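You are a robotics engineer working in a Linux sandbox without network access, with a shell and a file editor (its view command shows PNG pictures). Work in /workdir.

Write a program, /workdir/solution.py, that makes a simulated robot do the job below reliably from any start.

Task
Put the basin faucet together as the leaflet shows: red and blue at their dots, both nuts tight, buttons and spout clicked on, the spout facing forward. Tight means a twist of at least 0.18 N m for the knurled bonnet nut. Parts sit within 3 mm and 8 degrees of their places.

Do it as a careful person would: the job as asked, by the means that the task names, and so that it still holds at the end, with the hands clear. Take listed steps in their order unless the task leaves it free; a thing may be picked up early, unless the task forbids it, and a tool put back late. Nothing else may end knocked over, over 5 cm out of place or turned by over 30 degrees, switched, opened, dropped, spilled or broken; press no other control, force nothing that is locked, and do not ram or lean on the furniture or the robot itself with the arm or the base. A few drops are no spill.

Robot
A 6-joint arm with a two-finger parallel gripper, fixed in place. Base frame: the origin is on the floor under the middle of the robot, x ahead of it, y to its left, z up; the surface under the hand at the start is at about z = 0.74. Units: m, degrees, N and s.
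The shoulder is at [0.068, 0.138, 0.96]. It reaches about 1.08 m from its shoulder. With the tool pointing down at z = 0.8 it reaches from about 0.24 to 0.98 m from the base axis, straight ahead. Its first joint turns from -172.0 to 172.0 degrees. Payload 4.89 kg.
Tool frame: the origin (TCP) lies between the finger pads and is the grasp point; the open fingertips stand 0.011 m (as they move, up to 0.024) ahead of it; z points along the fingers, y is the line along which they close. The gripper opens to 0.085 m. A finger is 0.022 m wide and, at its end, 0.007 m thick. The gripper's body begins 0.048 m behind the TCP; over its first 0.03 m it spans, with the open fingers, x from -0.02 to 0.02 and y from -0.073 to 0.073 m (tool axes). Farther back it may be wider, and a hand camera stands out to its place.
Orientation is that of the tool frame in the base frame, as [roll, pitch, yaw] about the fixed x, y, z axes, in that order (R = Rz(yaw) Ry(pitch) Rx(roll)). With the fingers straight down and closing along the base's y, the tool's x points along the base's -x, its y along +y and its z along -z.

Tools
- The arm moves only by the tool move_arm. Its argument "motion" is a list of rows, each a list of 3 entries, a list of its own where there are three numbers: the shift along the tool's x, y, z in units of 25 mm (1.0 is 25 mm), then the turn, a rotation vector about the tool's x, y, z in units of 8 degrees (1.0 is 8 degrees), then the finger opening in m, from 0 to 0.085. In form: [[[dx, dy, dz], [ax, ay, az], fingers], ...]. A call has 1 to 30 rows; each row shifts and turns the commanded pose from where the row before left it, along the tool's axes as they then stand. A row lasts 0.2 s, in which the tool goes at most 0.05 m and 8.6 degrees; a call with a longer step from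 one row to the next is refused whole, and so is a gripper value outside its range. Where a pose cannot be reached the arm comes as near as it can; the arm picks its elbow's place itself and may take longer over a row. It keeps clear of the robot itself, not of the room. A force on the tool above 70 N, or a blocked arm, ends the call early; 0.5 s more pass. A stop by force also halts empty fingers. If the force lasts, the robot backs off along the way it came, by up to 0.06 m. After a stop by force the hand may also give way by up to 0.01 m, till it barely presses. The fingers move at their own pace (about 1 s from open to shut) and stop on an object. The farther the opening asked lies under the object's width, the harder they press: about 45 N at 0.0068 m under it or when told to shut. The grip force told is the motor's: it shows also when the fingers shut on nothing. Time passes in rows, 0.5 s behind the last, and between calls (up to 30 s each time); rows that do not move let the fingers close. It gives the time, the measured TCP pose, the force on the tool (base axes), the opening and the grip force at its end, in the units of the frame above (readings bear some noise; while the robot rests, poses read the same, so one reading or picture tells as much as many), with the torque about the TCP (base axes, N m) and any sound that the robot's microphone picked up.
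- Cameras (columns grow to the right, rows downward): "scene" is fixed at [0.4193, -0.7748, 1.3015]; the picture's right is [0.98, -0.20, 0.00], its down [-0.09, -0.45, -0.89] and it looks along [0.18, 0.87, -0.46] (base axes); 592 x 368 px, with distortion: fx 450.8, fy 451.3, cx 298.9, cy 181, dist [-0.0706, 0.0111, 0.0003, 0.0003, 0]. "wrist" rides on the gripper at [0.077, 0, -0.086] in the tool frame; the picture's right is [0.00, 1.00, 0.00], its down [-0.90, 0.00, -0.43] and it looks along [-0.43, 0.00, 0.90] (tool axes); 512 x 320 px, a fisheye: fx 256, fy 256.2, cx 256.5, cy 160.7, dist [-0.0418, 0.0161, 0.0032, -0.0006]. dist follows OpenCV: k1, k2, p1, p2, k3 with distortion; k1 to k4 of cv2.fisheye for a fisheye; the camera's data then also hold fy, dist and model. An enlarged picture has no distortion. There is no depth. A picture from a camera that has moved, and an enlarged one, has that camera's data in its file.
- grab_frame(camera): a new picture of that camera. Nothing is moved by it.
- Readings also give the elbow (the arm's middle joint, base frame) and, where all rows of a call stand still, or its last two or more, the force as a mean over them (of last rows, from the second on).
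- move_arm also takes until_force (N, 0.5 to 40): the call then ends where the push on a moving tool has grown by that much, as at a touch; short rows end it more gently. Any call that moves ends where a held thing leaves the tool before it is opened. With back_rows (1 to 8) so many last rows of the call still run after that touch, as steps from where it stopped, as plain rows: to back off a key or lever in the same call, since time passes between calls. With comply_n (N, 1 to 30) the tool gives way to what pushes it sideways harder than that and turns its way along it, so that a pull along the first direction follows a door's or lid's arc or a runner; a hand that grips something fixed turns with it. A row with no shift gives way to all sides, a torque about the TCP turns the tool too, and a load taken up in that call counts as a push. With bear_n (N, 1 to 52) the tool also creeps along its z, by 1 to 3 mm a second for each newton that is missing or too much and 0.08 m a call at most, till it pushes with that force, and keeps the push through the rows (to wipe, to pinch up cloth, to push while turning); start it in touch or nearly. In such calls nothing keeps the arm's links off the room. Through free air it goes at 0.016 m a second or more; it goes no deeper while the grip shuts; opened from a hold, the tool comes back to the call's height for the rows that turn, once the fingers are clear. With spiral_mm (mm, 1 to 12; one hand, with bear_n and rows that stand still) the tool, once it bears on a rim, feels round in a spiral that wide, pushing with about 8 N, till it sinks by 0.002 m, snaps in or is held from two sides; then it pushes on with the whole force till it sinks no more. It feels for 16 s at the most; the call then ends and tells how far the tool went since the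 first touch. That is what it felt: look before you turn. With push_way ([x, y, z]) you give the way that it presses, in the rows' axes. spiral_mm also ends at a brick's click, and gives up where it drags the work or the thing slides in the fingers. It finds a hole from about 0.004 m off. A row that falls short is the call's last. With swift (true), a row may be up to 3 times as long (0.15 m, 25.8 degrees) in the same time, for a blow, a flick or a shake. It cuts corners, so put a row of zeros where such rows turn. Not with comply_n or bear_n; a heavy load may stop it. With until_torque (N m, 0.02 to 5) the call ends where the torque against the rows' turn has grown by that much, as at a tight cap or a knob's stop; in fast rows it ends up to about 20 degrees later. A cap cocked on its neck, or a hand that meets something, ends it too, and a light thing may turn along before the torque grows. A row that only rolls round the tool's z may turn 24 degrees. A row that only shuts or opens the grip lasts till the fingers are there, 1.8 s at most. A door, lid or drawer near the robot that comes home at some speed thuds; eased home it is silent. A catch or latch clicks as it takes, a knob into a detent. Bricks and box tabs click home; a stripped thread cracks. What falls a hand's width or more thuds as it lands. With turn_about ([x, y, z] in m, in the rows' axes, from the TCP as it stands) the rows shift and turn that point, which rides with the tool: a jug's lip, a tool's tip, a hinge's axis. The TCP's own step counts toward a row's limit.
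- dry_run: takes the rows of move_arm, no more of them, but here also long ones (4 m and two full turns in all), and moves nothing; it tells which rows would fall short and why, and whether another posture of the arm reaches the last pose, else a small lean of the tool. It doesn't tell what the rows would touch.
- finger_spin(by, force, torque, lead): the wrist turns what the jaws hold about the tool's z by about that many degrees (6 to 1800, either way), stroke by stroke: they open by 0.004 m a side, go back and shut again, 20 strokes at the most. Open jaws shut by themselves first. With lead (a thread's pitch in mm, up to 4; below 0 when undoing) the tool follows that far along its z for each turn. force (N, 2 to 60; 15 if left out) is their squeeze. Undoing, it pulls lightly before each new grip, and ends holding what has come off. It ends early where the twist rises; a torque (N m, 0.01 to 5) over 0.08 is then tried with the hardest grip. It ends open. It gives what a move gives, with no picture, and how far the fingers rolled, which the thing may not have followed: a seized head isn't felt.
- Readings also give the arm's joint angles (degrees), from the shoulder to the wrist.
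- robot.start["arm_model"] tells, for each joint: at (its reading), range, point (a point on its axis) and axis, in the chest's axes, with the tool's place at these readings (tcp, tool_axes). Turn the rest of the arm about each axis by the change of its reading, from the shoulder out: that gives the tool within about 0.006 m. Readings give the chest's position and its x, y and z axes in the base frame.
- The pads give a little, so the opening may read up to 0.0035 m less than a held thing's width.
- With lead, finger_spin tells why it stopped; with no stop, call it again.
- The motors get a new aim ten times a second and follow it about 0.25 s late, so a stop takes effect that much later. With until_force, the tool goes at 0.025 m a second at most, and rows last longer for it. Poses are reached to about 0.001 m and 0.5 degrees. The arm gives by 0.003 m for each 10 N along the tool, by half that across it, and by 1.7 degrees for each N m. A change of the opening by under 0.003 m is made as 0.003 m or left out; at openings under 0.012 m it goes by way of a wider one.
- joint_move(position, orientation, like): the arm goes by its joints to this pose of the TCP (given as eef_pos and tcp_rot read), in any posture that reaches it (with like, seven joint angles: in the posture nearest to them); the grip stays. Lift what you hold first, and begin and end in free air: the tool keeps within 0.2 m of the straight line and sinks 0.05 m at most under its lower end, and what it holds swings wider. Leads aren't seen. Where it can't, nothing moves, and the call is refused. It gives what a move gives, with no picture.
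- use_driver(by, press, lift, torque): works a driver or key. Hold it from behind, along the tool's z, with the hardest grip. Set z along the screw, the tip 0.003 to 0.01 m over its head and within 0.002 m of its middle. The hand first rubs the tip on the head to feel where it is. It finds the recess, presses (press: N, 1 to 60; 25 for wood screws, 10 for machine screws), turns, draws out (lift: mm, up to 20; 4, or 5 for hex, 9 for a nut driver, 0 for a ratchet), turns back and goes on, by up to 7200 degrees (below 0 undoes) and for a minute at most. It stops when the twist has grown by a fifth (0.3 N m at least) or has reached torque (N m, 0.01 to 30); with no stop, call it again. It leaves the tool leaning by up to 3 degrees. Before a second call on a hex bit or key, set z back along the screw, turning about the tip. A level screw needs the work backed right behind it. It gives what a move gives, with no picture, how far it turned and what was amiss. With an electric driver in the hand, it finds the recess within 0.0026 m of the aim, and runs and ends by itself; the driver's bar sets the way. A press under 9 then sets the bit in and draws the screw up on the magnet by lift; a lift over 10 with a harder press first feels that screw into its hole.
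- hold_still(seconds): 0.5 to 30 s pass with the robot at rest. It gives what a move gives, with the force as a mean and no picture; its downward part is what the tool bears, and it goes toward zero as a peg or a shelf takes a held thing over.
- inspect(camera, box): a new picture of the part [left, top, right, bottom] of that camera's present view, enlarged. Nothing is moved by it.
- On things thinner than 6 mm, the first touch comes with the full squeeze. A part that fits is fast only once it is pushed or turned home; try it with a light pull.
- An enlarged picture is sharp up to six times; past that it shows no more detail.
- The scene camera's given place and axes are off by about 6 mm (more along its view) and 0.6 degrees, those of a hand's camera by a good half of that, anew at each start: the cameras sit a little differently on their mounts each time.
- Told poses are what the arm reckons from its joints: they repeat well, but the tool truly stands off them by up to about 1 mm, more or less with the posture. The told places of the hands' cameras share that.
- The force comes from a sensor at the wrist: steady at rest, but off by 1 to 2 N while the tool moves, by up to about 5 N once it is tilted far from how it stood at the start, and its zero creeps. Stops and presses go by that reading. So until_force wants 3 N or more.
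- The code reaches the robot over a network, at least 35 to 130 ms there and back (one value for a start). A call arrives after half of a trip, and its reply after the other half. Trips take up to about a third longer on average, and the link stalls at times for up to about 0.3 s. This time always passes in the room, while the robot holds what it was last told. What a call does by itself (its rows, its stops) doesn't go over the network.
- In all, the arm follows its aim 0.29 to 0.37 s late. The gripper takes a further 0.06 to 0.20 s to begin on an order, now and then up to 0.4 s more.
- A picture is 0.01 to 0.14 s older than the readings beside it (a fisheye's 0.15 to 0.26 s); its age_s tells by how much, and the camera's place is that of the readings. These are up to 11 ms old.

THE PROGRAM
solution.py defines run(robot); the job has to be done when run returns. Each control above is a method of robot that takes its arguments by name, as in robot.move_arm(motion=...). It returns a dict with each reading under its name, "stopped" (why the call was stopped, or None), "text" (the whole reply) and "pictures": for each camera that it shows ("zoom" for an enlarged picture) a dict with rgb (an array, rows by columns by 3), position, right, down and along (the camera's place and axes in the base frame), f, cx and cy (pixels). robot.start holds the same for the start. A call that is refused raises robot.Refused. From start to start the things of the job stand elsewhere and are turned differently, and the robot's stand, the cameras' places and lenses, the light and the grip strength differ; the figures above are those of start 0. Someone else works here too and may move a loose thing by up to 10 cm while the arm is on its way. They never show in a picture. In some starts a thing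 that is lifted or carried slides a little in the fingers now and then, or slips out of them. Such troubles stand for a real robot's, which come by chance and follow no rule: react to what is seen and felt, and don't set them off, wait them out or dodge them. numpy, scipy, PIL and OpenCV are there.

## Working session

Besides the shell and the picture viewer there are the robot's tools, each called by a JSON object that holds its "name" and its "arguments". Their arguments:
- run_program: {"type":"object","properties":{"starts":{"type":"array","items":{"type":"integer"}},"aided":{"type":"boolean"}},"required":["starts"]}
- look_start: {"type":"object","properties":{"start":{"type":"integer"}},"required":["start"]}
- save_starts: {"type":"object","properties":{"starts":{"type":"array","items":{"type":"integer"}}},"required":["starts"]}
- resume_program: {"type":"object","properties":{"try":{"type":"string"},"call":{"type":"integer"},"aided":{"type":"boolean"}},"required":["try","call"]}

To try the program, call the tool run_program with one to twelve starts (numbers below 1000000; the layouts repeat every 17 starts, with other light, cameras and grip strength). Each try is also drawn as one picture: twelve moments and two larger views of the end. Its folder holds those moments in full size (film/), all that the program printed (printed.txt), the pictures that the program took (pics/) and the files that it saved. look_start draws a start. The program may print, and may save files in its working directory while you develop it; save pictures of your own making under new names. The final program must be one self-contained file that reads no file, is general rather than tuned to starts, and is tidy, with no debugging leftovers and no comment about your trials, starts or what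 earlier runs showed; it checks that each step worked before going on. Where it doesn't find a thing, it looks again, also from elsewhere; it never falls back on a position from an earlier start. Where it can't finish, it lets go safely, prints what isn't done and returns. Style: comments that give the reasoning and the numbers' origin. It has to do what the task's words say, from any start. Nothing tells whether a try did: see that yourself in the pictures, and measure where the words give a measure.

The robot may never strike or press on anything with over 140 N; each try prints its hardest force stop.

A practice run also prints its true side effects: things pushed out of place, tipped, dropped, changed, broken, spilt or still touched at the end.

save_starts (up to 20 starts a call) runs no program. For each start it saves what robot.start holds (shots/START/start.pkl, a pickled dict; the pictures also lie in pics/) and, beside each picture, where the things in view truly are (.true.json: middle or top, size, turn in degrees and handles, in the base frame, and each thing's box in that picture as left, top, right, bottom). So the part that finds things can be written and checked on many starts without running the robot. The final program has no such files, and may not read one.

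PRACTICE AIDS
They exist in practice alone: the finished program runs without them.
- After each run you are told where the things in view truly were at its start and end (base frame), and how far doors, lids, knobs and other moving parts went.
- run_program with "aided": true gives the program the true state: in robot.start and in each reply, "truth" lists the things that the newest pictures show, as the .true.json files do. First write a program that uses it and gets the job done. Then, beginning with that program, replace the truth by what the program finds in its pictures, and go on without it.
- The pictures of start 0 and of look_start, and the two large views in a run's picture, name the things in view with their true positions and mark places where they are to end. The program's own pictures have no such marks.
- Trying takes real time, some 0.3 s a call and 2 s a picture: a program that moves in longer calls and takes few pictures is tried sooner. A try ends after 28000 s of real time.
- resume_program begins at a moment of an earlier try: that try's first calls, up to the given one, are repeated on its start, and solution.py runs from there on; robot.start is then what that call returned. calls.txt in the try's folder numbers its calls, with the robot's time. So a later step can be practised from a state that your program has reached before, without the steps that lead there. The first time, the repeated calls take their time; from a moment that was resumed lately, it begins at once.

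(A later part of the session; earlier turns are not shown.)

```bash
cd /workdir; cat src/e_arm.py src/f_world.py
```

```text
# ----------------------------------------------------------------- the arm

DOWN = pose(np.diag([-1.0, 1, -1]))  # the tool's attitude with the fingers straight down
WIDE_OPEN = 0.085
MID_REACH = 0.62  # half way between the nearest and the farthest that the arm reaches on the table


def tool_attitude(yaw, lean=0):
    """With yaw along the arm the camera is on the robot's side; lean tips the fingers toward it."""
    return turn(Z, yaw) @ DOWN @ turn(Y, lean)


def blend(start, end, share):
    """The pose that lies so far along the straight way between two."""
    swivel = untwist(inverse(start) @ end) * [0, 0, 0, share, share, share]
    return shift(share * (end - start)[:3, 3]) @ start @ twist(swivel)


def paced(way, step):
    """Poses along way(0..1), so close that each is one row of move_arm."""
    count = 1
    while True:
        poses = [way(share) for share in np.linspace(0, 1, count + 1)]
        moves = np.array([untwist(inverse(a) @ b) for a, b in zip(poses, poses[1:])])
        excess = (np.linalg.norm(moves.reshape(-1, 2, 3), axis=2) / [step, np.radians(8)]).max()
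        if excess <= 1:
            return poses[1:]
        count = int(count * excess) + 1


def straight(start, end, step):
    return paced(functools.partial(blend, start, end), step)


class Kinematics:
    """The arm's postures with the elbow up, from the lengths in the robot's own model."""

    def __init__(self, start):
        model = start["arm_model"]
        points, axes, tcp = (np.array(model[key]) for key in ("point", "axis", "tcp"))
        across, ahead = unit(axes[1]), np.array(model["tool_axes"][2])
        self.shoulder = start["chest position"] + points[0]
        self.upper, self.fore = np.linalg.norm(np.cross(np.diff(points[2:5], axis=0), across), axis=1)
        self.hand = (tcp - points[5]) @ ahead
        wrist = tcp - self.hand * ahead
        self.offset, self.neck = (wrist - points[0]) @ across, (points[4] - wrist) @ unit(axes[5])
        # Swung far left or folded tight, the arm would meet the robot's body; stretched, it is singular.
        self.ranges = np.delete(model["range"], 2, axis=0)
        self.ranges[0, 1], self.ranges[2], self.ranges[4] = 124, (8, 152), (20, 160)

    def solve(self, tool, spare=4):
        """The joint angles, with spare degrees to their stops, and points along forearm and wrist; or None."""
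        x, ahead = tool[:3, 0], tool[:3, 2]
        wrist = tool[:3, 3] - self.hand * ahead - self.shoulder
        if np.hypot(*wrist[:2]) < 2 * self.offset:
            return None
        pan = np.arctan2(wrist[1], wrist[0]) - np.arcsin(self.offset / np.hypot(*wrist[:2]))
        out, across = np.array([[np.cos(pan), np.sin(pan), 0], [-np.sin(pan), np.cos(pan), 0]])
        neck = unit(np.cross(across, ahead))
        knuckle = wrist + self.neck * neck
        reach, height = knuckle @ out, knuckle[2]
        cosine = (reach ** 2 + height ** 2 - self.upper ** 2 - self.fore ** 2) / (2 * self.upper * self.fore)
        if abs(cosine) > 1:
            return None
        bend = np.arccos(cosine)
        lift = np.arctan2(reach, height) - np.arctan2(self.fore * np.sin(bend), self.upper + self.fore * cosine)
        angles = np.degrees([pan, lift, bend, lift + bend - np.arctan2(neck[2], -neck @ out),
                             np.arccos(ahead @ across), np.arctan2(np.cross(neck, x) @ ahead, neck @ x)])
        # The farther left the arm swings, the less it may lean back toward the body, as dry_run tells.
        if ((angles - spare < self.ranges[:, 0]).any() or (angles + spare > self.ranges[:, 1]).any()
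                or angles[1] - spare < np.interp(angles[0], (70, 124), (-14, 8))):
            return None
        elbow = self.upper * (np.sin(lift) * out + np.cos(lift) * Z)
        chain = [elbow, knuckle - self.offset * across, knuckle, wrist]
        return angles, self.shoulder + np.vstack([np.linspace(a, b, 6) for a, b in zip(chain, chain[1:])])

    @staticmethod
    def attitude(angles):
        pan, lift, bend, pitch, swivel, roll = angles
        return turn(Z, pan) @ turn(Y, lift + bend - pitch) @ turn(X, 90 - swivel) @ DOWN @ turn(Z, roll)

    def polar(self, point):
        """A point's distance from the first joint's axis, its bearing from there and its height."""
        return np.array([np.hypot(*(point - self.shoulder)[:2]), heading(point - self.shoulder), point[2]])

    def point(self, radius, bearing, height):
        return np.r_[self.shoulder[:2], height] + radius * turn(Z, bearing)[:3, 0]


class Arm:
    """The robot's controls in terms of poses.

    The rows of move_arm add up on a commanded pose that is never told, and the
    tool sticks up to 0.6 mm and 0.3 degrees off it. So that pose, the aim, is
    tracked here and corrected by the readings with a Kalman filter.
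    """

    def __init__(self, robot):
        self.robot, self.kinematics = robot, Kinematics(robot.start)
        self.opening = WIDE_OPEN
        self.held = None  # the part in the fingers, as a body in the tool frame
        self.clicked = False  # whether a click has been heard since this was last cleared
        self.note(robot.start, resync=True)
        self.fisheye = robot.start["pictures"]["wrist"]
        self.camera = inverse(self.tool) @ camera_pose(self.fisheye)

    def note(self, reply, resync=False):
        self.reply, self.width = reply, reply["grip_width"]
        self.force = np.array(reply["ft_force"])
        self.clicked |= any(word in str(reply.get("heard")) for word in ("snap", "click"))
        self.tool = pose(Rotation.from_euler("xyz", reply["tcp_rot"], degrees=True).as_matrix(), reply["eef_pos"])
        if resync:
            self.aim, self.doubt = self.tool, np.diag(np.repeat([1 * MM, 0.006], 3) ** 2)

    def angles(self):
        return np.delete(self.reply["joint angles"], 2)

    def correct_aim(self, travelled):
        # An error in the aim's turn becomes one of position as the tool travels.
        growth = np.eye(6)
        growth[:3, 3:] = np.cross(travelled, np.eye(3))
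        self.doubt = growth @ self.doubt @ growth.T + np.diag(np.repeat([0.1 * MM, 0.0003], 3) ** 2)
        surprise = np.r_[(self.tool - self.aim)[:3, 3], untwist(self.tool @ inverse(self.aim))[3:]]
        # Over 2 mm or 1 degree is more than sticking explains: the aim has been lost.
        self.doubt += np.diag(surprise ** 2 * (abs(surprise) > np.repeat([2 * MM, 0.017], 3)))
        gain = self.doubt @ np.linalg.inv(self.doubt + np.diag(np.repeat([0.5 * MM, 0.004], 3) ** 2))
        change = gain @ surprise
        self.aim = pose((twist(change) @ self.aim)[:3, :3], self.aim[:3, 3] + change[:3])
        self.doubt -= gain @ self.doubt

    def follow(self, poses, steer=True, **options):
        """Go through the poses, one a row. Returns why the robot stopped early, or None."""
        while poses:
            # A correction of the aim may have made the first step too long for one row.
            poses = straight(self.aim, poses[0], 0.045) + poses[1:]
            stretch = [self.aim, *poses[:30]]
            moves = [untwist(inverse(a) @ b) for a, b in zip(stretch, stretch[1:])]
            rows = [[(move[:3] / 0.025).tolist(), (np.degrees(move[3:]) / 8).tolist(), float(self.opening)]
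                    for move in moves]
            reply = self.robot.move_arm(motion=rows, **options)
            self.aim, bearing = stretch[-1], "bear_n" in options
            stopped = reply["stopped"] or "out of reach" in reply["text"] and "a place is out of reach"
            self.note(reply, resync=bool(stopped) or bearing)
            if not stopped:
                poses = poses[30:]
                if steer and not bearing:
                    self.correct_aim((stretch[-1] - stretch[0])[:3, 3])
            elif "left the tool" in stopped and self.held:
                self.held = None
                raise Setback("it slipped out of the fingers")
            elif "left the tool" in stopped and not bearing:
                # Fingers that have only pushed a part are told of its leaving too; they go on.
                poses = poses[np.argmin([abs(place - self.aim).sum() for place in poses[:30]]):]
            elif "out of reach" in stopped:
                raise Setback(stopped)
            else:
                return stopped
        return None

    def move(self, poses):
        """Go through free air; a stop there is a setback."""
        if stopped := self.follow(poses):
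            raise Setback(stopped)

    def feel(self, target, force, step=4 * MM):
        """Go straight toward the target till something pushes back so hard. Tells whether it did.

        The stop comes a row and a half late, which adds 5 N for each mm of step.
        """
        return bool(self.follow(straight(self.aim, target, step), steer=False, until_force=force))

    def bear(self, force, poses=None, **options):
        """Push straight down with that force, for two seconds or while going through the poses."""
        self.follow(poses or [self.aim] * 10, bear_n=force, push_way=(-self.aim[2, :3]).tolist(), **options)

    def unload(self):
        """Back the aim out of what is pressed; the arm gives 3 mm for each 10 N, half that sideways."""
        self.follow([shift(self.force * [0.15, 0.15, 0.3] * MM) @ self.aim], steer=False)
        self.note(self.reply, resync=True)

    def fingertips(self):
        return carry(self.tool, fingertip(self.width) * Z)

    def grip(self, opening):
        self.opening = opening
        self.follow([self.aim], steer=False)

    def picture(self, point=None, size=None):
        """An enlarged picture, size wide at that point; without a point, the widest square one."""
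        box = [96, 0, 416, 320]
        if point is not None:
            local = carry(inverse(self.tool @ self.camera), point)
            tilt = np.radians(angle(local, Z))
            bent = tilt * np.polyval([*self.fisheye["dist"][::-1], 1], tilt ** 2)
            middle = [self.fisheye["cx"], self.fisheye["cy"]] + self.fisheye["f"] * bent * unit(local[:2])
            # A box of 64 pixels is enlarged a little past the six times at which it stays sharp.
            half = np.clip(self.fisheye["f"] * size / 2 / np.linalg.norm(local), 32, 160)
            middle = np.clip(middle, half, [512 - half, 320 - half])
            box = np.r_[middle - half, middle + half].astype(int).tolist()
        # Pictures are up to 0.26 s older than the readings, so the arm has to be at rest.
        self.note(self.robot.hold_still(seconds=0.5))
        return self.robot.inspect(camera="wrist", box=box)["pictures"]["zoom"]


# ------------------------------------------------- what stands where

class Table:
    """A map of the work surface: where it is bare, and how high the clutter behind it may stand."""

    def __init__(self, views, centre):
        self.grid = square(np.r_[centre[:2], TABLE], 0.85)
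        seen = np.any([view.paint_at(self.grid) & GREEN for view in views], 0)
        self.bare = cv2.morphologyEx(np.uint8(seen), cv2.MORPH_OPEN, disc(0.02)) > 0
        wide = cv2.findNonZero(cv2.morphologyEx(np.uint8(self.bare), cv2.MORPH_OPEN, disc(0.06)))
        if wide is None:
            raise Setback("no table in sight")
        self.top = cv2.fillConvexPoly(np.uint8(self.bare * 0), cv2.convexHull(wide), 1) > 0
        self.rise = np.zeros(self.bare.shape)

    def at(self, layer, points):
        cells = ((points - self.grid[0, 0])[..., :2] / CELL + 0.5).astype(int).clip(0, len(layer) - 1)
        return layer[cells[..., 1], cells[..., 0]]

    def mark_clutter(self, base, known):
        """What is neither bare, nor known, nor as small as a part is the leaflet, a box or the wall."""
        strange = np.uint8(~self.bare & ~footprint(known, self.grid, 0.025))
        clutter = cv2.morphologyEx(strange, cv2.MORPH_OPEN, disc(0.07))
        self.top &= cv2.dilate(clutter, disc(0.02)) == 0
        # The leaflet leans back at some 55 degrees and is 0.27 m high, like the tallest of the rest.
        back = base.pose[:3, 1]
        behind = (clutter > 0) & ((self.grid - base.middle()) @ back > 0)
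        depth = np.cumprod([self.at(behind, self.grid - way * back) for way in np.arange(0, 0.17, CELL)], 0).sum(0)
        self.rise = np.minimum(depth * CELL * np.tan(np.radians(62)), 0.3)

    def gap(self, points):
        """How high the points stand over the table and the clutter."""
        return points[..., 2] - TABLE - self.at(self.rise, points)


class Room:
    """The things that the arm has to keep clear of, as a cloud of points over the table's map."""

    AMPLE = 0.03  # more room than this isn't told apart

    def __init__(self, kinematics, table, bodies):
        self.kinematics, self.table = kinematics, table
        self.points = np.vstack([body.skin() for body in bodies] + [[0, 0, 0]])
        self.tree = cKDTree(self.points, balanced_tree=False)

    def gap(self, points):
        return (self.table.gap(points) if self.table else points[..., 2] - TABLE).min()

    def distance(self, body):
        """From a body to the nearest thing."""
        local = carry(inverse(body.pose), self.points)
        low, high = body.shape.corners.min(0) - self.AMPLE, body.shape.corners.max(0) + self.AMPLE
        near = local[((local > low) & (local < high)).all(1)]
        return body.shape.distance(near).min(initial=self.AMPLE)

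    def clearance(self, tool, width, spare=4):
        """The least room round hand and forearm at a pose; below 0 where they touch or don't reach."""
        posture = self.kinematics.solve(tool, spare)
        hand = Body(gripper(width), tool)
        corners = carry(tool, hand.shape.corners)
        # The fingers alone may come close to the table.
        if posture is None or self.gap(corners[:FINGER_CORNERS]) < 0.5 * MM:
            return -1
        # Forearm and wrist are under 0.055 m in radius.
        links = min(self.tree.query(posture[1], distance_upper_bound=0.1)[0].min(), self.gap(posture[1])) - 0.055
        least = min(links, self.gap(corners[FINGER_CORNERS:]))
        return least if least < 0 else min(least, self.distance(hand))

    def top_near(self, places):
        """The height of the tallest thing within 0.14 m of these places, to allow for one that was moved."""
        apart = cKDTree(places[:, :2]).query(self.points[:, :2], distance_upper_bound=0.14)[0]
        return self.points[np.isfinite(apart), 2].max(initial=TABLE)


class World:
    """The things by name, as last seen. Parts that are in the hand or lost have no entry."""

    def __init__(self, kinematics):
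        self.kinematics, self.table, self.things, self.mounted = kinematics, None, {}, set()
        self.last_seen = {}  # where to begin the search for a lost part

    def others(self, *names):
        return [body for name, body in self.things.items() if name not in names]

    def room(self, *without):
        return Room(self.kinematics, self.table, self.others(*without))

    def free_spot(self, name, near):
        """A place for a part with bare table all round, well within reach and not far from near."""
        table = self.table
        free = table.top & ~footprint(self.others(name), table.grid, 0.01)
        space = cv2.distanceTransform(np.uint8(free), cv2.DIST_L2, 5) * CELL
        reach = np.linalg.norm((table.grid - self.kinematics.shoulder)[..., :2], axis=-1)
        away = np.linalg.norm(table.grid - near, axis=-1)
        score = np.minimum(space, 0.12) - np.maximum(abs(reach - MID_REACH) - 0.12, 0) - 0.04 * away
        return table.grid[np.unravel_index(score.argmax(), score.shape)]
```

```bash
cd /workdir; cat src/g_scout.py
```

```text
def travel(arm, room, target):
    """Rise, swing round the first joint over the things on the way, and come down to the target."""
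    kinematics, width = arm.kinematics, round(max(arm.opening, arm.width), 3)
    posture = kinematics.solve(target, 0)
    if posture is None:
        raise Setback("a place is out of reach")
    # Turning as the joints would keeps the wrist off its stops, whichever way round that is.
    first, last = arm.angles(), posture[0]
    ends = np.array([kinematics.polar(arm.aim[:3, 3]), kinematics.polar(target[:3, 3])])

    def swing(ends, share):
        return (shift(kinematics.point(*(ends[0] + share * (ends[1] - ends[0]))))
                @ kinematics.attitude(first + share * (last - first)))

    shares = np.linspace(0, 1, 15)
    direct = np.array([swing(ends, share) for share in shares])
    corners = np.vstack([gripper(width).corners] + ([carry(arm.held.pose, arm.held.shape.corners)] if arm.held else []))
    level = room.top_near(direct[:, :3, 3]) + 0.025 - (direct[:, 2, :3] @ corners.T).min()
    for higher, inward in sorted(itertools.product((0, 0.05, 0.1, 0.18), (0, 0.03, 0.07, 0.12, 0.2)), key=sum):
        # The arm is freest in the middle of its reach.
        aloft = ends + np.clip(MID_REACH - ends[:, :1], -inward, inward) * X
        way = functools.partial(swing, np.maximum(aloft, [0, -np.inf, level + higher]))
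        if all(room.clearance(way(share), width, spare=0) > 0.012 for share in shares):
            step = 0.025 if arm.held else 0.04
            # The arm lags and cuts corners, so it rests for a row at each.
            return arm.move([*straight(arm.aim, way(0), step), way(0), *paced(way, step), way(1),
                             *straight(way(1), target, 0.025)])
    raise Setback("no clear way for the arm")


# ------------------------------------------------------------ looking about

class Scout:
    """Takes the camera round and keeps the world's picture of the things up to date."""

    def __init__(self, arm, world):
        self.arm, self.world, self.lens = arm, world, None

    def view(self, point=None, size=None):
        return View(self.arm.picture(point, size), self.lens, self.arm.tool, round(self.arm.width, 3))

    def survey(self, radius, lean, bearings):
        """Wide views from an arc 0.33 m over the table, which is above all that stands on it."""
        arm, shots = self.arm, []
        arm.opening = WIDE_OPEN
        for bearing in bearings:
            # On the far left the arm has to keep farther out.
            tools = [shift(arm.kinematics.point(radius + more, bearing, TABLE + 0.33)) @ tool_attitude(bearing, lean)
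                     for more in (0, 0.04, 0.08, 0.12)]
            with contextlib.suppress(Setback):  # the views overlap, so one may be missed
                travel(arm, self.world.room(), next(filter(arm.kinematics.solve, tools), tools[0]))
                shots.append((arm.picture(), arm.tool))
        if not shots:
            raise Setback("the camera can't be brought over the table")
        self.lens = self.lens or Lens(table_colour([picture for picture, _ in shots]))
        return [View(picture, self.lens, tool, WIDE_OPEN) for picture, tool in shots]

    def survey_far(self):
        """The back of the table, from those places of an outer arc that lie over it."""
        kinematics, table = self.arm.kinematics, self.world.table
        bearings = kinematics.polar(self.world.things["base"].middle())[1] + np.arange(54, -55, -18)
        return self.survey(0.72, -12, [bearing for bearing in bearings
                                       if table.at(table.top, kinematics.point(0.72, bearing, TABLE))])

    def look_round(self, point, size, count, hidden_by=()):
        """Close-ups of a point from directions as different as the arm and the room allow."""
        arm, room = self.arm, self.world.room()
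        arm.opening, options = WIDE_OPEN, []
        for yaw, lean in itertools.product(range(0, 360, 15), range(-20, 61, 10)):
            attitude = tool_attitude(yaw, lean)
            # The hand stays above the standing spout, the tallest of the things that may not be known yet.
            for distance in (0.3, 0.36):
                tool = shift(point - carry(attitude @ arm.camera, distance * Z)) @ attitude
                if carry(tool, gripper(WIDE_OPEN).corners)[:, 2].min() > TABLE + 0.145:
                    if room.clearance(tool, WIDE_OPEN) > 0.025:
                        options.append((tool, (tool @ arm.camera)[:3, 2], arm.kinematics.solve(tool)[0][5]))
                    break
        # What stands within 0.02 m of the point is its seat, which hides a part only partly.
        options = [o for o in options
                   if first_hit(hidden_by, point - 0.3 * o[1], o[1][None], 4 * MM)[0] > 0.28] or options
        # Views 45 degrees apart place a point well enough; past that, the least turning of the wrist decides.
        roll = arm.angles()[5]
        chosen = sorted(options, key=lambda o: angle(o[1], -Z) + 0.1 * abs(o[2] - roll))[:1]
        while len(chosen) < min(count, len(options)):
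            chosen.append(max(options, key=lambda o: min(45 if count < 4 else 90, *(angle(o[1], c[1]) for c in chosen))
                              - 0.05 * abs(o[2] - roll)))
        views = []
        for tool, _, _ in sorted(chosen, key=lambda o: o[2] * np.sign(-roll)):
            with contextlib.suppress(Setback):  # the other views will do
                travel(arm, room, tool)
                views.append(self.view(point, size))
        if not views:
            raise Setback("the camera can't be brought there")
        return views

    def find_base(self):
        """Find the base and, on it, how the camera sits on the hand. Returns the wide views taken."""
        # The scene camera is set up to look at the work, so the search starts where its axis meets the table.
        scene = camera_pose(self.arm.robot.start["pictures"]["scene"])
        focus = scene[:3, 3] + scene[:3, 2] * (TABLE - scene[2, 3]) / scene[2, 2]
        bearing, views = self.arm.kinematics.polar(focus)[1], []
        for radius, offsets in ((0.48, np.arange(-54, 55, 18)), (0.6, np.arange(63, -64, -18))):
            views += self.survey(radius, 0, bearing + offsets)
            table = Table(views, focus)
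            score, base = base_guess(views, table)
            if score < LIKELY:
                continue
            table.mark_clutter(base, [base])
            self.world.table, self.world.things["base"] = table, base
            close = self.look_round(base.middle(), 0.28, 7)
            base = calibrate(close + best_views(views, base.middle()), base)
            if quality(close, base, []) > LIKELY:
                self.world.things["base"] = base
                return views
        raise Setback("the faucet's base is not to be seen")

    def open_up(self):
        """Find the base, map the table and take stock of the kit."""
        world = self.world
        views = self.find_base()
        views += self.survey_far()
        world.table = Table(views, world.things["base"].middle())
        self.search(views, "rest")
        world.table.mark_clutter(world.things["base"], world.others())
        # The spout is hard to see against the leaflet and is the worst obstacle, so it gets more views.
        world.last_seen["spout"] = world.things.get("rest", world.things["base"]).middle()
        views += self.look_round(world.last_seen["spout"], 0.4, 5)
        doubtful = self.search_all(views, KIT)
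        for name in doubtful:
            with contextlib.suppress(Setback):  # it is sought again when its turn comes
                self.locate(name)

    def search_all(self, views, names, radius=np.inf):
        """Seek these things and return those that remain in doubt.

        One piece of chrome is easily taken for another. So the clear finds come
        first: they explain patches that the others might be drawn to.
        """
        for least in (SURE, FAINT):
            missing = [name for name in names if name not in self.world.things]
            scores = {name: self.search(views, name, least, radius)
                      for name in missing if name != "spout" or least < SURE}
        return [name for name, score in scores.items() if score < (SURE if name == "spout" else LIKELY)]

    def search(self, views, name, least=FAINT, radius=np.inf):
        """Seek a thing on what the others leave unexplained, and note it if its quality is the least asked.

        One that has been seen before may have fallen; it is sought within radius of where it was.
        """
        world, table = self.world, self.world.table
        others, part, rest = world.others(), KIT.get(name), world.things.get("rest")
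        if name == "rest":
            score, body = find_rest(views, table, others)
        elif part is SPOUT:
            score, body = find_spout(views, table, world.last_seen[name], others)
        else:
            fallen = name in world.last_seen
            reach = np.linalg.norm((table.grid - world.kinematics.shoulder)[..., :2], axis=-1)
            away = np.linalg.norm((table.grid - world.last_seen.get(name, table.grid))[..., :2], axis=-1)
            free = table.top & (reach < 1.15) & (away < radius) & ~footprint(others, table.grid, 0.002)
            spots = patches(views, table.grid + min(1.5 * part.middle[2], 0.04) * Z, part.mark, part.size, free, 4)
            if fallen:  # it lies lower then, and its chrome may mirror anything
                paint = GREY | WOOD | BRASS | BLACK if part.mark == GREY else part.mark
                low = patches(views, table.grid + part.size / 3 * Z, paint, part.size, free, 4)
                spots += [spot for spot in low if all(np.linalg.norm((spot - other)[:2]) > 0.01 for other in spots)]
            score, body = find_part(views, part, spots, others, fallen)
            if part is ROD and rest:
                in_holder = refit(views, [Body(ROD, rest.pose @ shift(np.r_[HOLDER, 12] * MM))], others)
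                score, body = best_of([(score, body), in_holder])
        if score > least:
            world.things[name] = body
        return score

    def confirm(self, name):
        """Look closely at a part where it is thought to be, and place it exactly. Tells whether it is there."""
        world = self.world
        body, others = world.things[name], world.others(name)
        part, middle = body.shape, body.middle()
        if part is SPOUT:
            views = self.look_round(middle, 0.24, 6)
            # Its two ends look so much alike that even a good fit may have them swapped.
            found = best_of([best_fit(views, [body], others, ANY_WAY, 6 * MM),
                             find_spout(views, world.table, middle, others)])
        else:
            views = self.look_round(middle, 2 * part.radius + 0.04, 2, others)
            found = refit(views, spun(body), others, 4 * MM)
            if found[0] < SURE or not upright(found[1]) or ends_swapped(views, found[1], others):
                views += self.look_round(middle, 2 * part.radius + 0.04, 4, others)
                body = best_of([refit(views, [found[1]], others), find_part(views, part, [middle], others, True)])[1]
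                found = refit(views, spun(flipped(body) if ends_swapped(views, body, others) else body), others)
        if found[0] > LIKELY:
            world.things[name] = found[1]
        return found[0] > LIKELY

    def locate(self, name):
        """Make sure where a part is: first where it was, then round about there, then all over the table."""
        world = self.world
        if name in world.things:
            world.last_seen[name] = world.things[name].middle()
            if self.confirm(name):
                return
        base = world.things["base"].middle()
        last_seen = world.last_seen.setdefault(name, base)
        for attempt in range(3):
            world.things.pop(name, None)
            if attempt == 1:
                bearing = self.arm.kinematics.polar(base)[1]
                views = self.survey(0.48, 0, bearing + np.arange(-54, 55, 18)) + self.survey_far()
            else:
                views = self.look_round(np.r_[last_seen[:2], TABLE + 0.02], 0.36, 5)
            self.search_all(views, [*self.forget_moved(views), name], np.inf if attempt == 1 else 0.2)
            if name in world.things and self.confirm(name):
                return
        world.things.pop(name, None)
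        raise Setback("it is nowhere to be seen")

    def forget_moved(self, views):
        """Drop the loose things that these views no longer show at their places, and return their names."""
        world, moved = self.world, []
        for name, body in world.things.items():
            near = best_views(views, body.middle())
            if name != "base" and name not in world.mounted and len(near) > 2:
                moved += [name] * bool(refit(near, [body], world.others(name))[0] < FAINT)
        world.last_seen.update((name, world.things.pop(name).middle()) for name in moved)
        return moved
```

```bash
cd /workdir; cat src/h_hands.py
```

```text
# ------------------------------------------------------------ handling parts

# pose is the tool's in the part's frame; opening is the fingers' on their way to it.
Grip = namedtuple("Grip", "pose width opening cost working")
APPROACH = 0.05  # the hand comes to a grip, and leaves it, along the fingers for so far


def openings(width):
    """The fingers pass 9 mm from a part; where that is too wide, 4 mm."""
    return [(round(width + 0.018, 3), 0), (round(width + 0.008, 3), 0.4)]


def from_above(fingertips, width, step, openings):
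    """Grips along a part's axis, all round it in steps of so many degrees."""
    return [Grip(shift((fingertips + fingertip(width)) * Z) @ tool_attitude(spin), width, opening, cost, True)
            for opening, cost in openings for spin in range(0, 360, step)]


def working_grips(part):
    hold = part.holds[0]
    return from_above(part.fingertips, hold.width, hold.step, openings(hold.width))


def other_grips(part, places):
    """Grips from any side in which the hand comes from above, and clears the table, at all these places."""
    grips = []
    offsets = np.array(list(itertools.product((0, -6, 6), (3, 5, 8, 12, 16)))) * MM
    for hold in part.holds:
        way = hold.end - hold.start
        line = hold.start + spaced(0, 1, MM / np.linalg.norm(way))[:, None] * way
        closed, tip = gripper(round(hold.width, 3)), fingertip(hold.width)
        # A point of the hold's line comes to lie on the pad: so far aside, and so far from the fingertips.
        on_pad = np.tile(np.c_[offsets[:, 0], 0 * offsets[:, 0], tip - offsets[:, 1]], (5, 1))
        on_line = np.repeat(line[(spaced(0, len(line), len(line) / 4.5)).astype(int)], len(offsets), axis=0)
        for spin, pitch in itertools.product(range(0, 360, hold.step), np.arange(-180, 180, 7.5)):
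            axes = axes_along(unit(way)) @ tool_attitude(spin, pitch)[:3, :3]
            tilts = np.array([angle(place[:3, :3] @ axes[:, 2], -Z) for place in places])
            slants = np.array([abs(place[2, :3] @ axes[:, 1]) for place in places])
            if tilts.max() > 62 or slants.max() > 0.55:
                continue
            origins = on_line - on_pad @ axes.T
            local = (line - origins[:, None]) @ axes
            # Contact counts in full where it lies 4 mm or more inside the pad's edges.
            inside = np.minimum(0.011 - abs(local[..., 0]), 0.015 - abs(tip - 0.015 - local[..., 2]))
            contact = np.clip(inside / (4 * MM), 0, 1).sum(1)
            fingers = origins[:, None] + closed.corners[:FINGER_CORNERS] @ axes.T
            lowest = np.min([carry(place, fingers)[..., 2].min(1) for place in places], 0) - TABLE
            lever = np.linalg.norm(on_line - part.middle, axis=1)
            costs = 6 / (contact + 0.1) + 8 * lever + ((tilts / 55) ** 2).sum() + 2 * slants.sum()
            costs[(lowest < np.maximum(1.2 * MM, 0.012 * slants.max())) | (contact < 3)] = np.inf
            # Part of a long hold may be hemmed in, so each 12 mm of it offers its best grip.
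            for stretch in np.array_split(np.arange(len(costs)), max(1, len(line) // 12)):
                for index in sorted(stretch, key=costs.item)[:4]:
                    place = pose(axes, origins[index])
                    if costs[index] < np.inf and Body(closed, place).distance(part.skin[::5]).min() > -1.2 * MM:
                        grips += [Grip(place, hold.width, opening, costs[index] + cost, False)
                                  for opening, cost in openings(hold.width)]
                        break
    return sorted(grips, key=lambda grip: grip.cost)


def access(room, tool, grip):
    """What it costs to come to a grip or to leave it: the less room, the more; inf if there is none."""
    if room.kinematics.solve(tool) is None:
        return np.inf
    cost = 0
    for place, width in ((tool, round(grip.width, 3)), (tool, grip.opening),
                         (tool @ shift(-APPROACH / 2 * Z), grip.opening), (tool @ shift(-APPROACH * Z), grip.opening),
                         (shift(APPROACH * Z) @ tool, round(grip.width, 3))):
        clearance = room.clearance(place, width)
        if clearance < 2 * MM:
            return np.inf
        cost += 0.5 * (1 - clearance / room.AMPLE) ** 4
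    return cost


def likeness(tool, other):
    """1 for two poses in which the fingers stand alike, fading over 20 mm or 20 degrees."""
    apart = abs(inverse(tool) @ other) - np.eye(4)
    return np.exp(-((apart / [0.5, 0.5, 0.5, 0.02]) ** 2).sum())


Plan = namedtuple("Plan", "cost grip goal")


class Hands:
    """Takes parts up, sees how they lie in the fingers, and puts them down."""

    def __init__(self, arm, world, scout):
        self.arm, self.world, self.scout = arm, world, scout
        self.grip = None  # the last one taken
        self.taken = self.lifted = None  # the tool's poses at that grip and after the lift from it
        self.failed = []  # the tool's poses at grips that came to nothing

    def plan(self, name, grips, goals):
        """The best way to take a part and to bring it to one of the goals (pose and cost), or None."""
        body, room, solve = self.world.things[name], self.world.room(name), self.arm.kinematics.solve
        best = Plan(np.inf, None, None)
        for grip in grips:
            if grip.cost >= best.cost:
                break
            tool = body.pose @ grip.pose
            cost = grip.cost + access(room, tool, grip) + sum(likeness(tool, failed) for failed in self.failed)
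            if cost >= best.cost:
                continue
            roll = solve(tool)[0][5]
            cost += abs(roll - self.arm.angles()[5]) / 900
            reachable = [(cost + extra + abs(posture[0][5] - roll) / 900, index)
                         for index, (goal, extra) in enumerate(goals) if (posture := solve(goal @ grip.pose))]
            for so_far, index in sorted(reachable)[:8]:
                goal = goals[index][0]
                if so_far < best.cost and (total := so_far + access(room, goal @ grip.pose, grip)) < best.cost:
                    best = Plan(total, grip, goal)
        return best if best.grip else None

    def close_on(self, name, grip):
        """Go to a part, check that it is still there, and close the fingers on it."""
        arm, world = self.arm, self.world
        body = world.things[name]
        tool = body.pose @ grip.pose
        self.grip, arm.opening = grip, grip.opening
        self.failed.append(tool)
        travel(arm, world.room(), tool @ shift(-APPROACH * Z))
        view = self.scout.view(body.middle(), 2 * body.shape.radius + 0.02)
        score, seen = best_fit([view], [body], world.others(name), freedom((3, 3, 0), (0, 0, 0)), 3 * MM)
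        if score < 0.8 * LIKELY or np.linalg.norm(seen.middle() - body.middle()) > 4 * MM:
            raise Setback("it is no longer where it was seen")
        if arm.feel(tool, 7) or np.linalg.norm((arm.tool - tool)[:3, 3]) > 3 * MM:
            raise Setback("the fingers met something on their way")
        # 7 mm under a rigid part's width gives the full squeeze; the soft seal gives way by as much.
        arm.grip(max(grip.width - 7 * MM, 0))
        if body.shape is not SEAL and not -4 * MM < arm.width - grip.width < 2.5 * MM:
            raise Setback("the fingers did not close on it")
        # The fingers centre the part between them; the other ways it lies as the tool came to stand.
        arm.held = body.at(shift((inverse(arm.tool) @ tool)[:3, 3] * [1, 0, 1]) @ inverse(grip.pose))
        self.taken, self.lifted = tool, shift(APPROACH * Z) @ tool
        del world.things[name], self.failed[-1]

    def lift(self, plumb):
        """Raise the held part; unless plumb, at the slant that best frees it from what it leans on."""
        arm, room, way = self.arm, self.world.room(), Z
        if not plumb:
            ways = [Z] + [unit(Z + slant * out) for slant in (0.4, 1) for out in circle(1, 1)]
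            width = round(arm.width, 3)

            def freeness(way):
                tools = [shift(way * far) @ arm.tool for far in np.linspace(0.01, APPROACH, 5)]
                return 0.02 * way[2] + sum(min(room.distance(arm.held.at(tool @ arm.held.pose)),
                                               room.clearance(tool, width), 8 * MM) for tool in tools)
            way = max(ways, key=freeness)
        self.lifted = shift(APPROACH * way) @ arm.aim
        if arm.feel(self.lifted, 14):
            raise Setback("it is caught on something")

    def check_held(self):
        """See how the part lies in the fingers: it may have slid or swung between the pads."""
        arm, others, axes = self.arm, self.world.others(), self.arm.tool[:3, :3]
        shape = squeezed_seal(arm.held.pose[1, :3]) if arm.held.shape is SEAL else arm.held.shape
        body = Body(shape, self.held_pose())
        if shape is SPOUT:  # from so near, a picture of all of it would be too coarse
            views = [self.scout.view(carry(body.pose, end), 0.075) for end in SPOUT_ENDS]
        else:
            views = [self.scout.view(body.middle(), 2 * shape.radius + 0.025)]
        play = freedom((0.3, 0.2, 0.3), (0.3, 0, 0.3) if not self.grip.working else (0, 0, 0), axes)
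        score, seen = best_fit(views, [body], others, play, 2 * MM)
        # Its weight can only slide it down between the pads, and swing the lopsided spout about them.
        pads, closing = carry(arm.tool, (fingertip(arm.width) - 6 * MM) * Z), axes[:, 1]
        sinking = unit(closing[2] * closing - Z)
        swings = (0, -7, 7, -16, 16) if shape is SPOUT else (0,)
        # A slide along the line of sight can't be told from one picture; it will be felt.
        slides = (0, 3, 6, 10) if angle(sinking, pads - views[0].eye) > 20 else (0,)
        free = np.column_stack([play, np.r_[sinking, 0, 0, 0] * max(slides) / 3 * MM,
                                np.r_[np.cross(closing, body.middle() - pads), closing] * np.radians(max(swings) / 3)])
        guesses = [body.at(shift(slid * MM * sinking) @ about(pads, turn(closing, swung)) @ body.pose)
                   for slid in slides for swung in swings]
        moved_score, moved = best_fit(views, guesses, others, free, 3 * MM)
        if max(score, moved_score) < 0.8 * FAINT:
            raise Setback("it can't be made out in the fingers")
        # One picture misjudges depth by 2 mm and tilt by 4 degrees, so only more than that is believed.
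        change = untwist(inverse(seen.pose) @ moved.pose)
        if moved_score > max(score + 0.07, LIKELY) and (np.linalg.norm(moved.middle() - seen.middle()) > 2 * MM
                                                        or np.linalg.norm(change[3:]) > np.radians(4)):
            seen = moved
        arm.held = arm.held.at(inverse(arm.tool) @ seen.pose)

    def held_pose(self):
        return self.arm.tool @ self.arm.held.pose

    def over(self, goal, height):
        """The tool's pose that has the held part so high over a goal."""
        return shift(height * Z) @ goal @ inverse(self.arm.held.pose)

    def hover(self, goal, height):
        """Carry the held part to so high over a goal, and set it right there by a look."""
        travel(self.arm, self.world.room(), self.over(goal, height))
        self.check_held()
        self.arm.move(straight(self.arm.aim, self.over(goal, height), 0.01))

    def let_go(self, name, place=None):
        """Open and withdraw. place is where the part comes to lie, if not just as it was last seen in the fingers."""
        arm = self.arm
        self.world.things[name], arm.held = arm.held.at(self.held_pose() if place is None else place), None
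        arm.grip(self.grip.opening)
        self.withdraw()

    def touch(self, place, grip):
        """Bring the empty fingertips down on top of the part at this place, as the grip tells."""
        self.grip, tool = grip, place @ grip.pose
        travel(self.arm, self.world.room(), shift(APPROACH * Z) @ tool)
        self.arm.grip(grip.opening)
        if not self.arm.feel(shift(-4 * MM * Z) @ tool, 5, 2 * MM):
            raise Setback("the fingertips do not feel it")

    def withdraw(self):
        self.arm.feel(self.arm.aim @ shift(-APPROACH * Z), 12)

    def clear(self, name):
        """After a setback, get the hand empty and clear; a part that is still in it goes back the way it came."""
        arm = self.arm
        if arm.held:
            arm.unload()
            arm.feel(shift(APPROACH * Z) @ arm.aim, 14)
            travel(arm, self.world.room(), self.lifted)
            arm.feel(self.taken, 4, 2 * MM)
            self.let_go(name, self.taken @ inverse(self.grip.pose))
        elif arm.opening < WIDE_OPEN:
            arm.unload()
            arm.grip(max(arm.width, self.grip.opening))
            self.withdraw()

    def set_aside(self, name):
        """Move a part that is too far, hemmed in or the wrong way up to a free spot, and right it."""
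        body = self.world.things[name]
        part, spot = body.shape, self.world.free_spot(name, body.middle())
        if part is SPOUT:
            on_side = [turn(X, 90), turn(X, -90)]
        else:
            on_side = [lying(part)[0] @ spin for spin in yaws(360, 30)]
        # The hand tilts by 60 degrees at most, so what is upside down is first laid on its side. Tilted
        # fingertips may reach past a small part; it then has to be let go a little over the table.
        choices = [on_side] if part in (SPOUT, ROD) else [[np.eye(4)]] + [on_side] * (not upright(body))
        for attitudes, floor in itertools.product(choices, (TABLE, TABLE + 4 * MM, TABLE + 8 * MM)):
            plans = []
            for attitude in attitudes:
                place = resting(part, attitude, spot, floor).pose
                goals = [(about(spot, yaw) @ place, 0) for yaw in yaws(360, 30)]
                plans.append(self.plan(name, other_grips(part, [body.pose, place]), goals))
            if plan := min(filter(None, plans), key=lambda plan: plan.cost, default=None):
                self.close_on(name, plan.grip)
                self.lift(plumb=False)
                self.hover(plan.goal, 0.025)
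                self.arm.feel(self.over(plan.goal, -APPROACH), 4, 2 * MM)
                return self.let_go(name, resting(part, pose(plan.goal[:3, :3]), spot).pose)
        self.drag_clear(name)

    def drag_clear(self, name):
        """Draw a hemmed-in part out into the open, with the shut fingertips bearing lightly on its top."""
        arm, room, body = self.arm, self.world.room(name), self.world.things[name]
        skin = body.skin()
        top = skin[skin[:, 2] > skin[:, 2].max() - MM].mean(0)
        way = max(circle(1, 0.3), key=lambda way: sum(room.distance(body.at(shift(far * MM * way) @ body.pose))
                                                      for far in (5, 10, 20, 40)))
        # The fingertips are 22 mm wide, so they still bear on the top when they keep 8 mm off to the open side.
        grips = [Grip(inverse(body.pose) @ shift(top + aside * MM * way + fingertip(0) * Z) @ tool_attitude(yaw),
                      0, 0, aside / 20, False) for aside in (0, 4, 8) for yaw in range(0, 360, 15)]
        plan = self.plan(name, grips, [(shift(0.04 * way) @ body.pose, 0)])
        if not plan:
            raise Setback("there is no way to take hold of it")
        self.touch(body.pose, plan.grip)
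        arm.bear(5, straight(arm.aim, shift(0.04 * way) @ arm.aim, 2 * MM))
        self.world.things[name] = body.at(plan.goal)
        self.withdraw()
```

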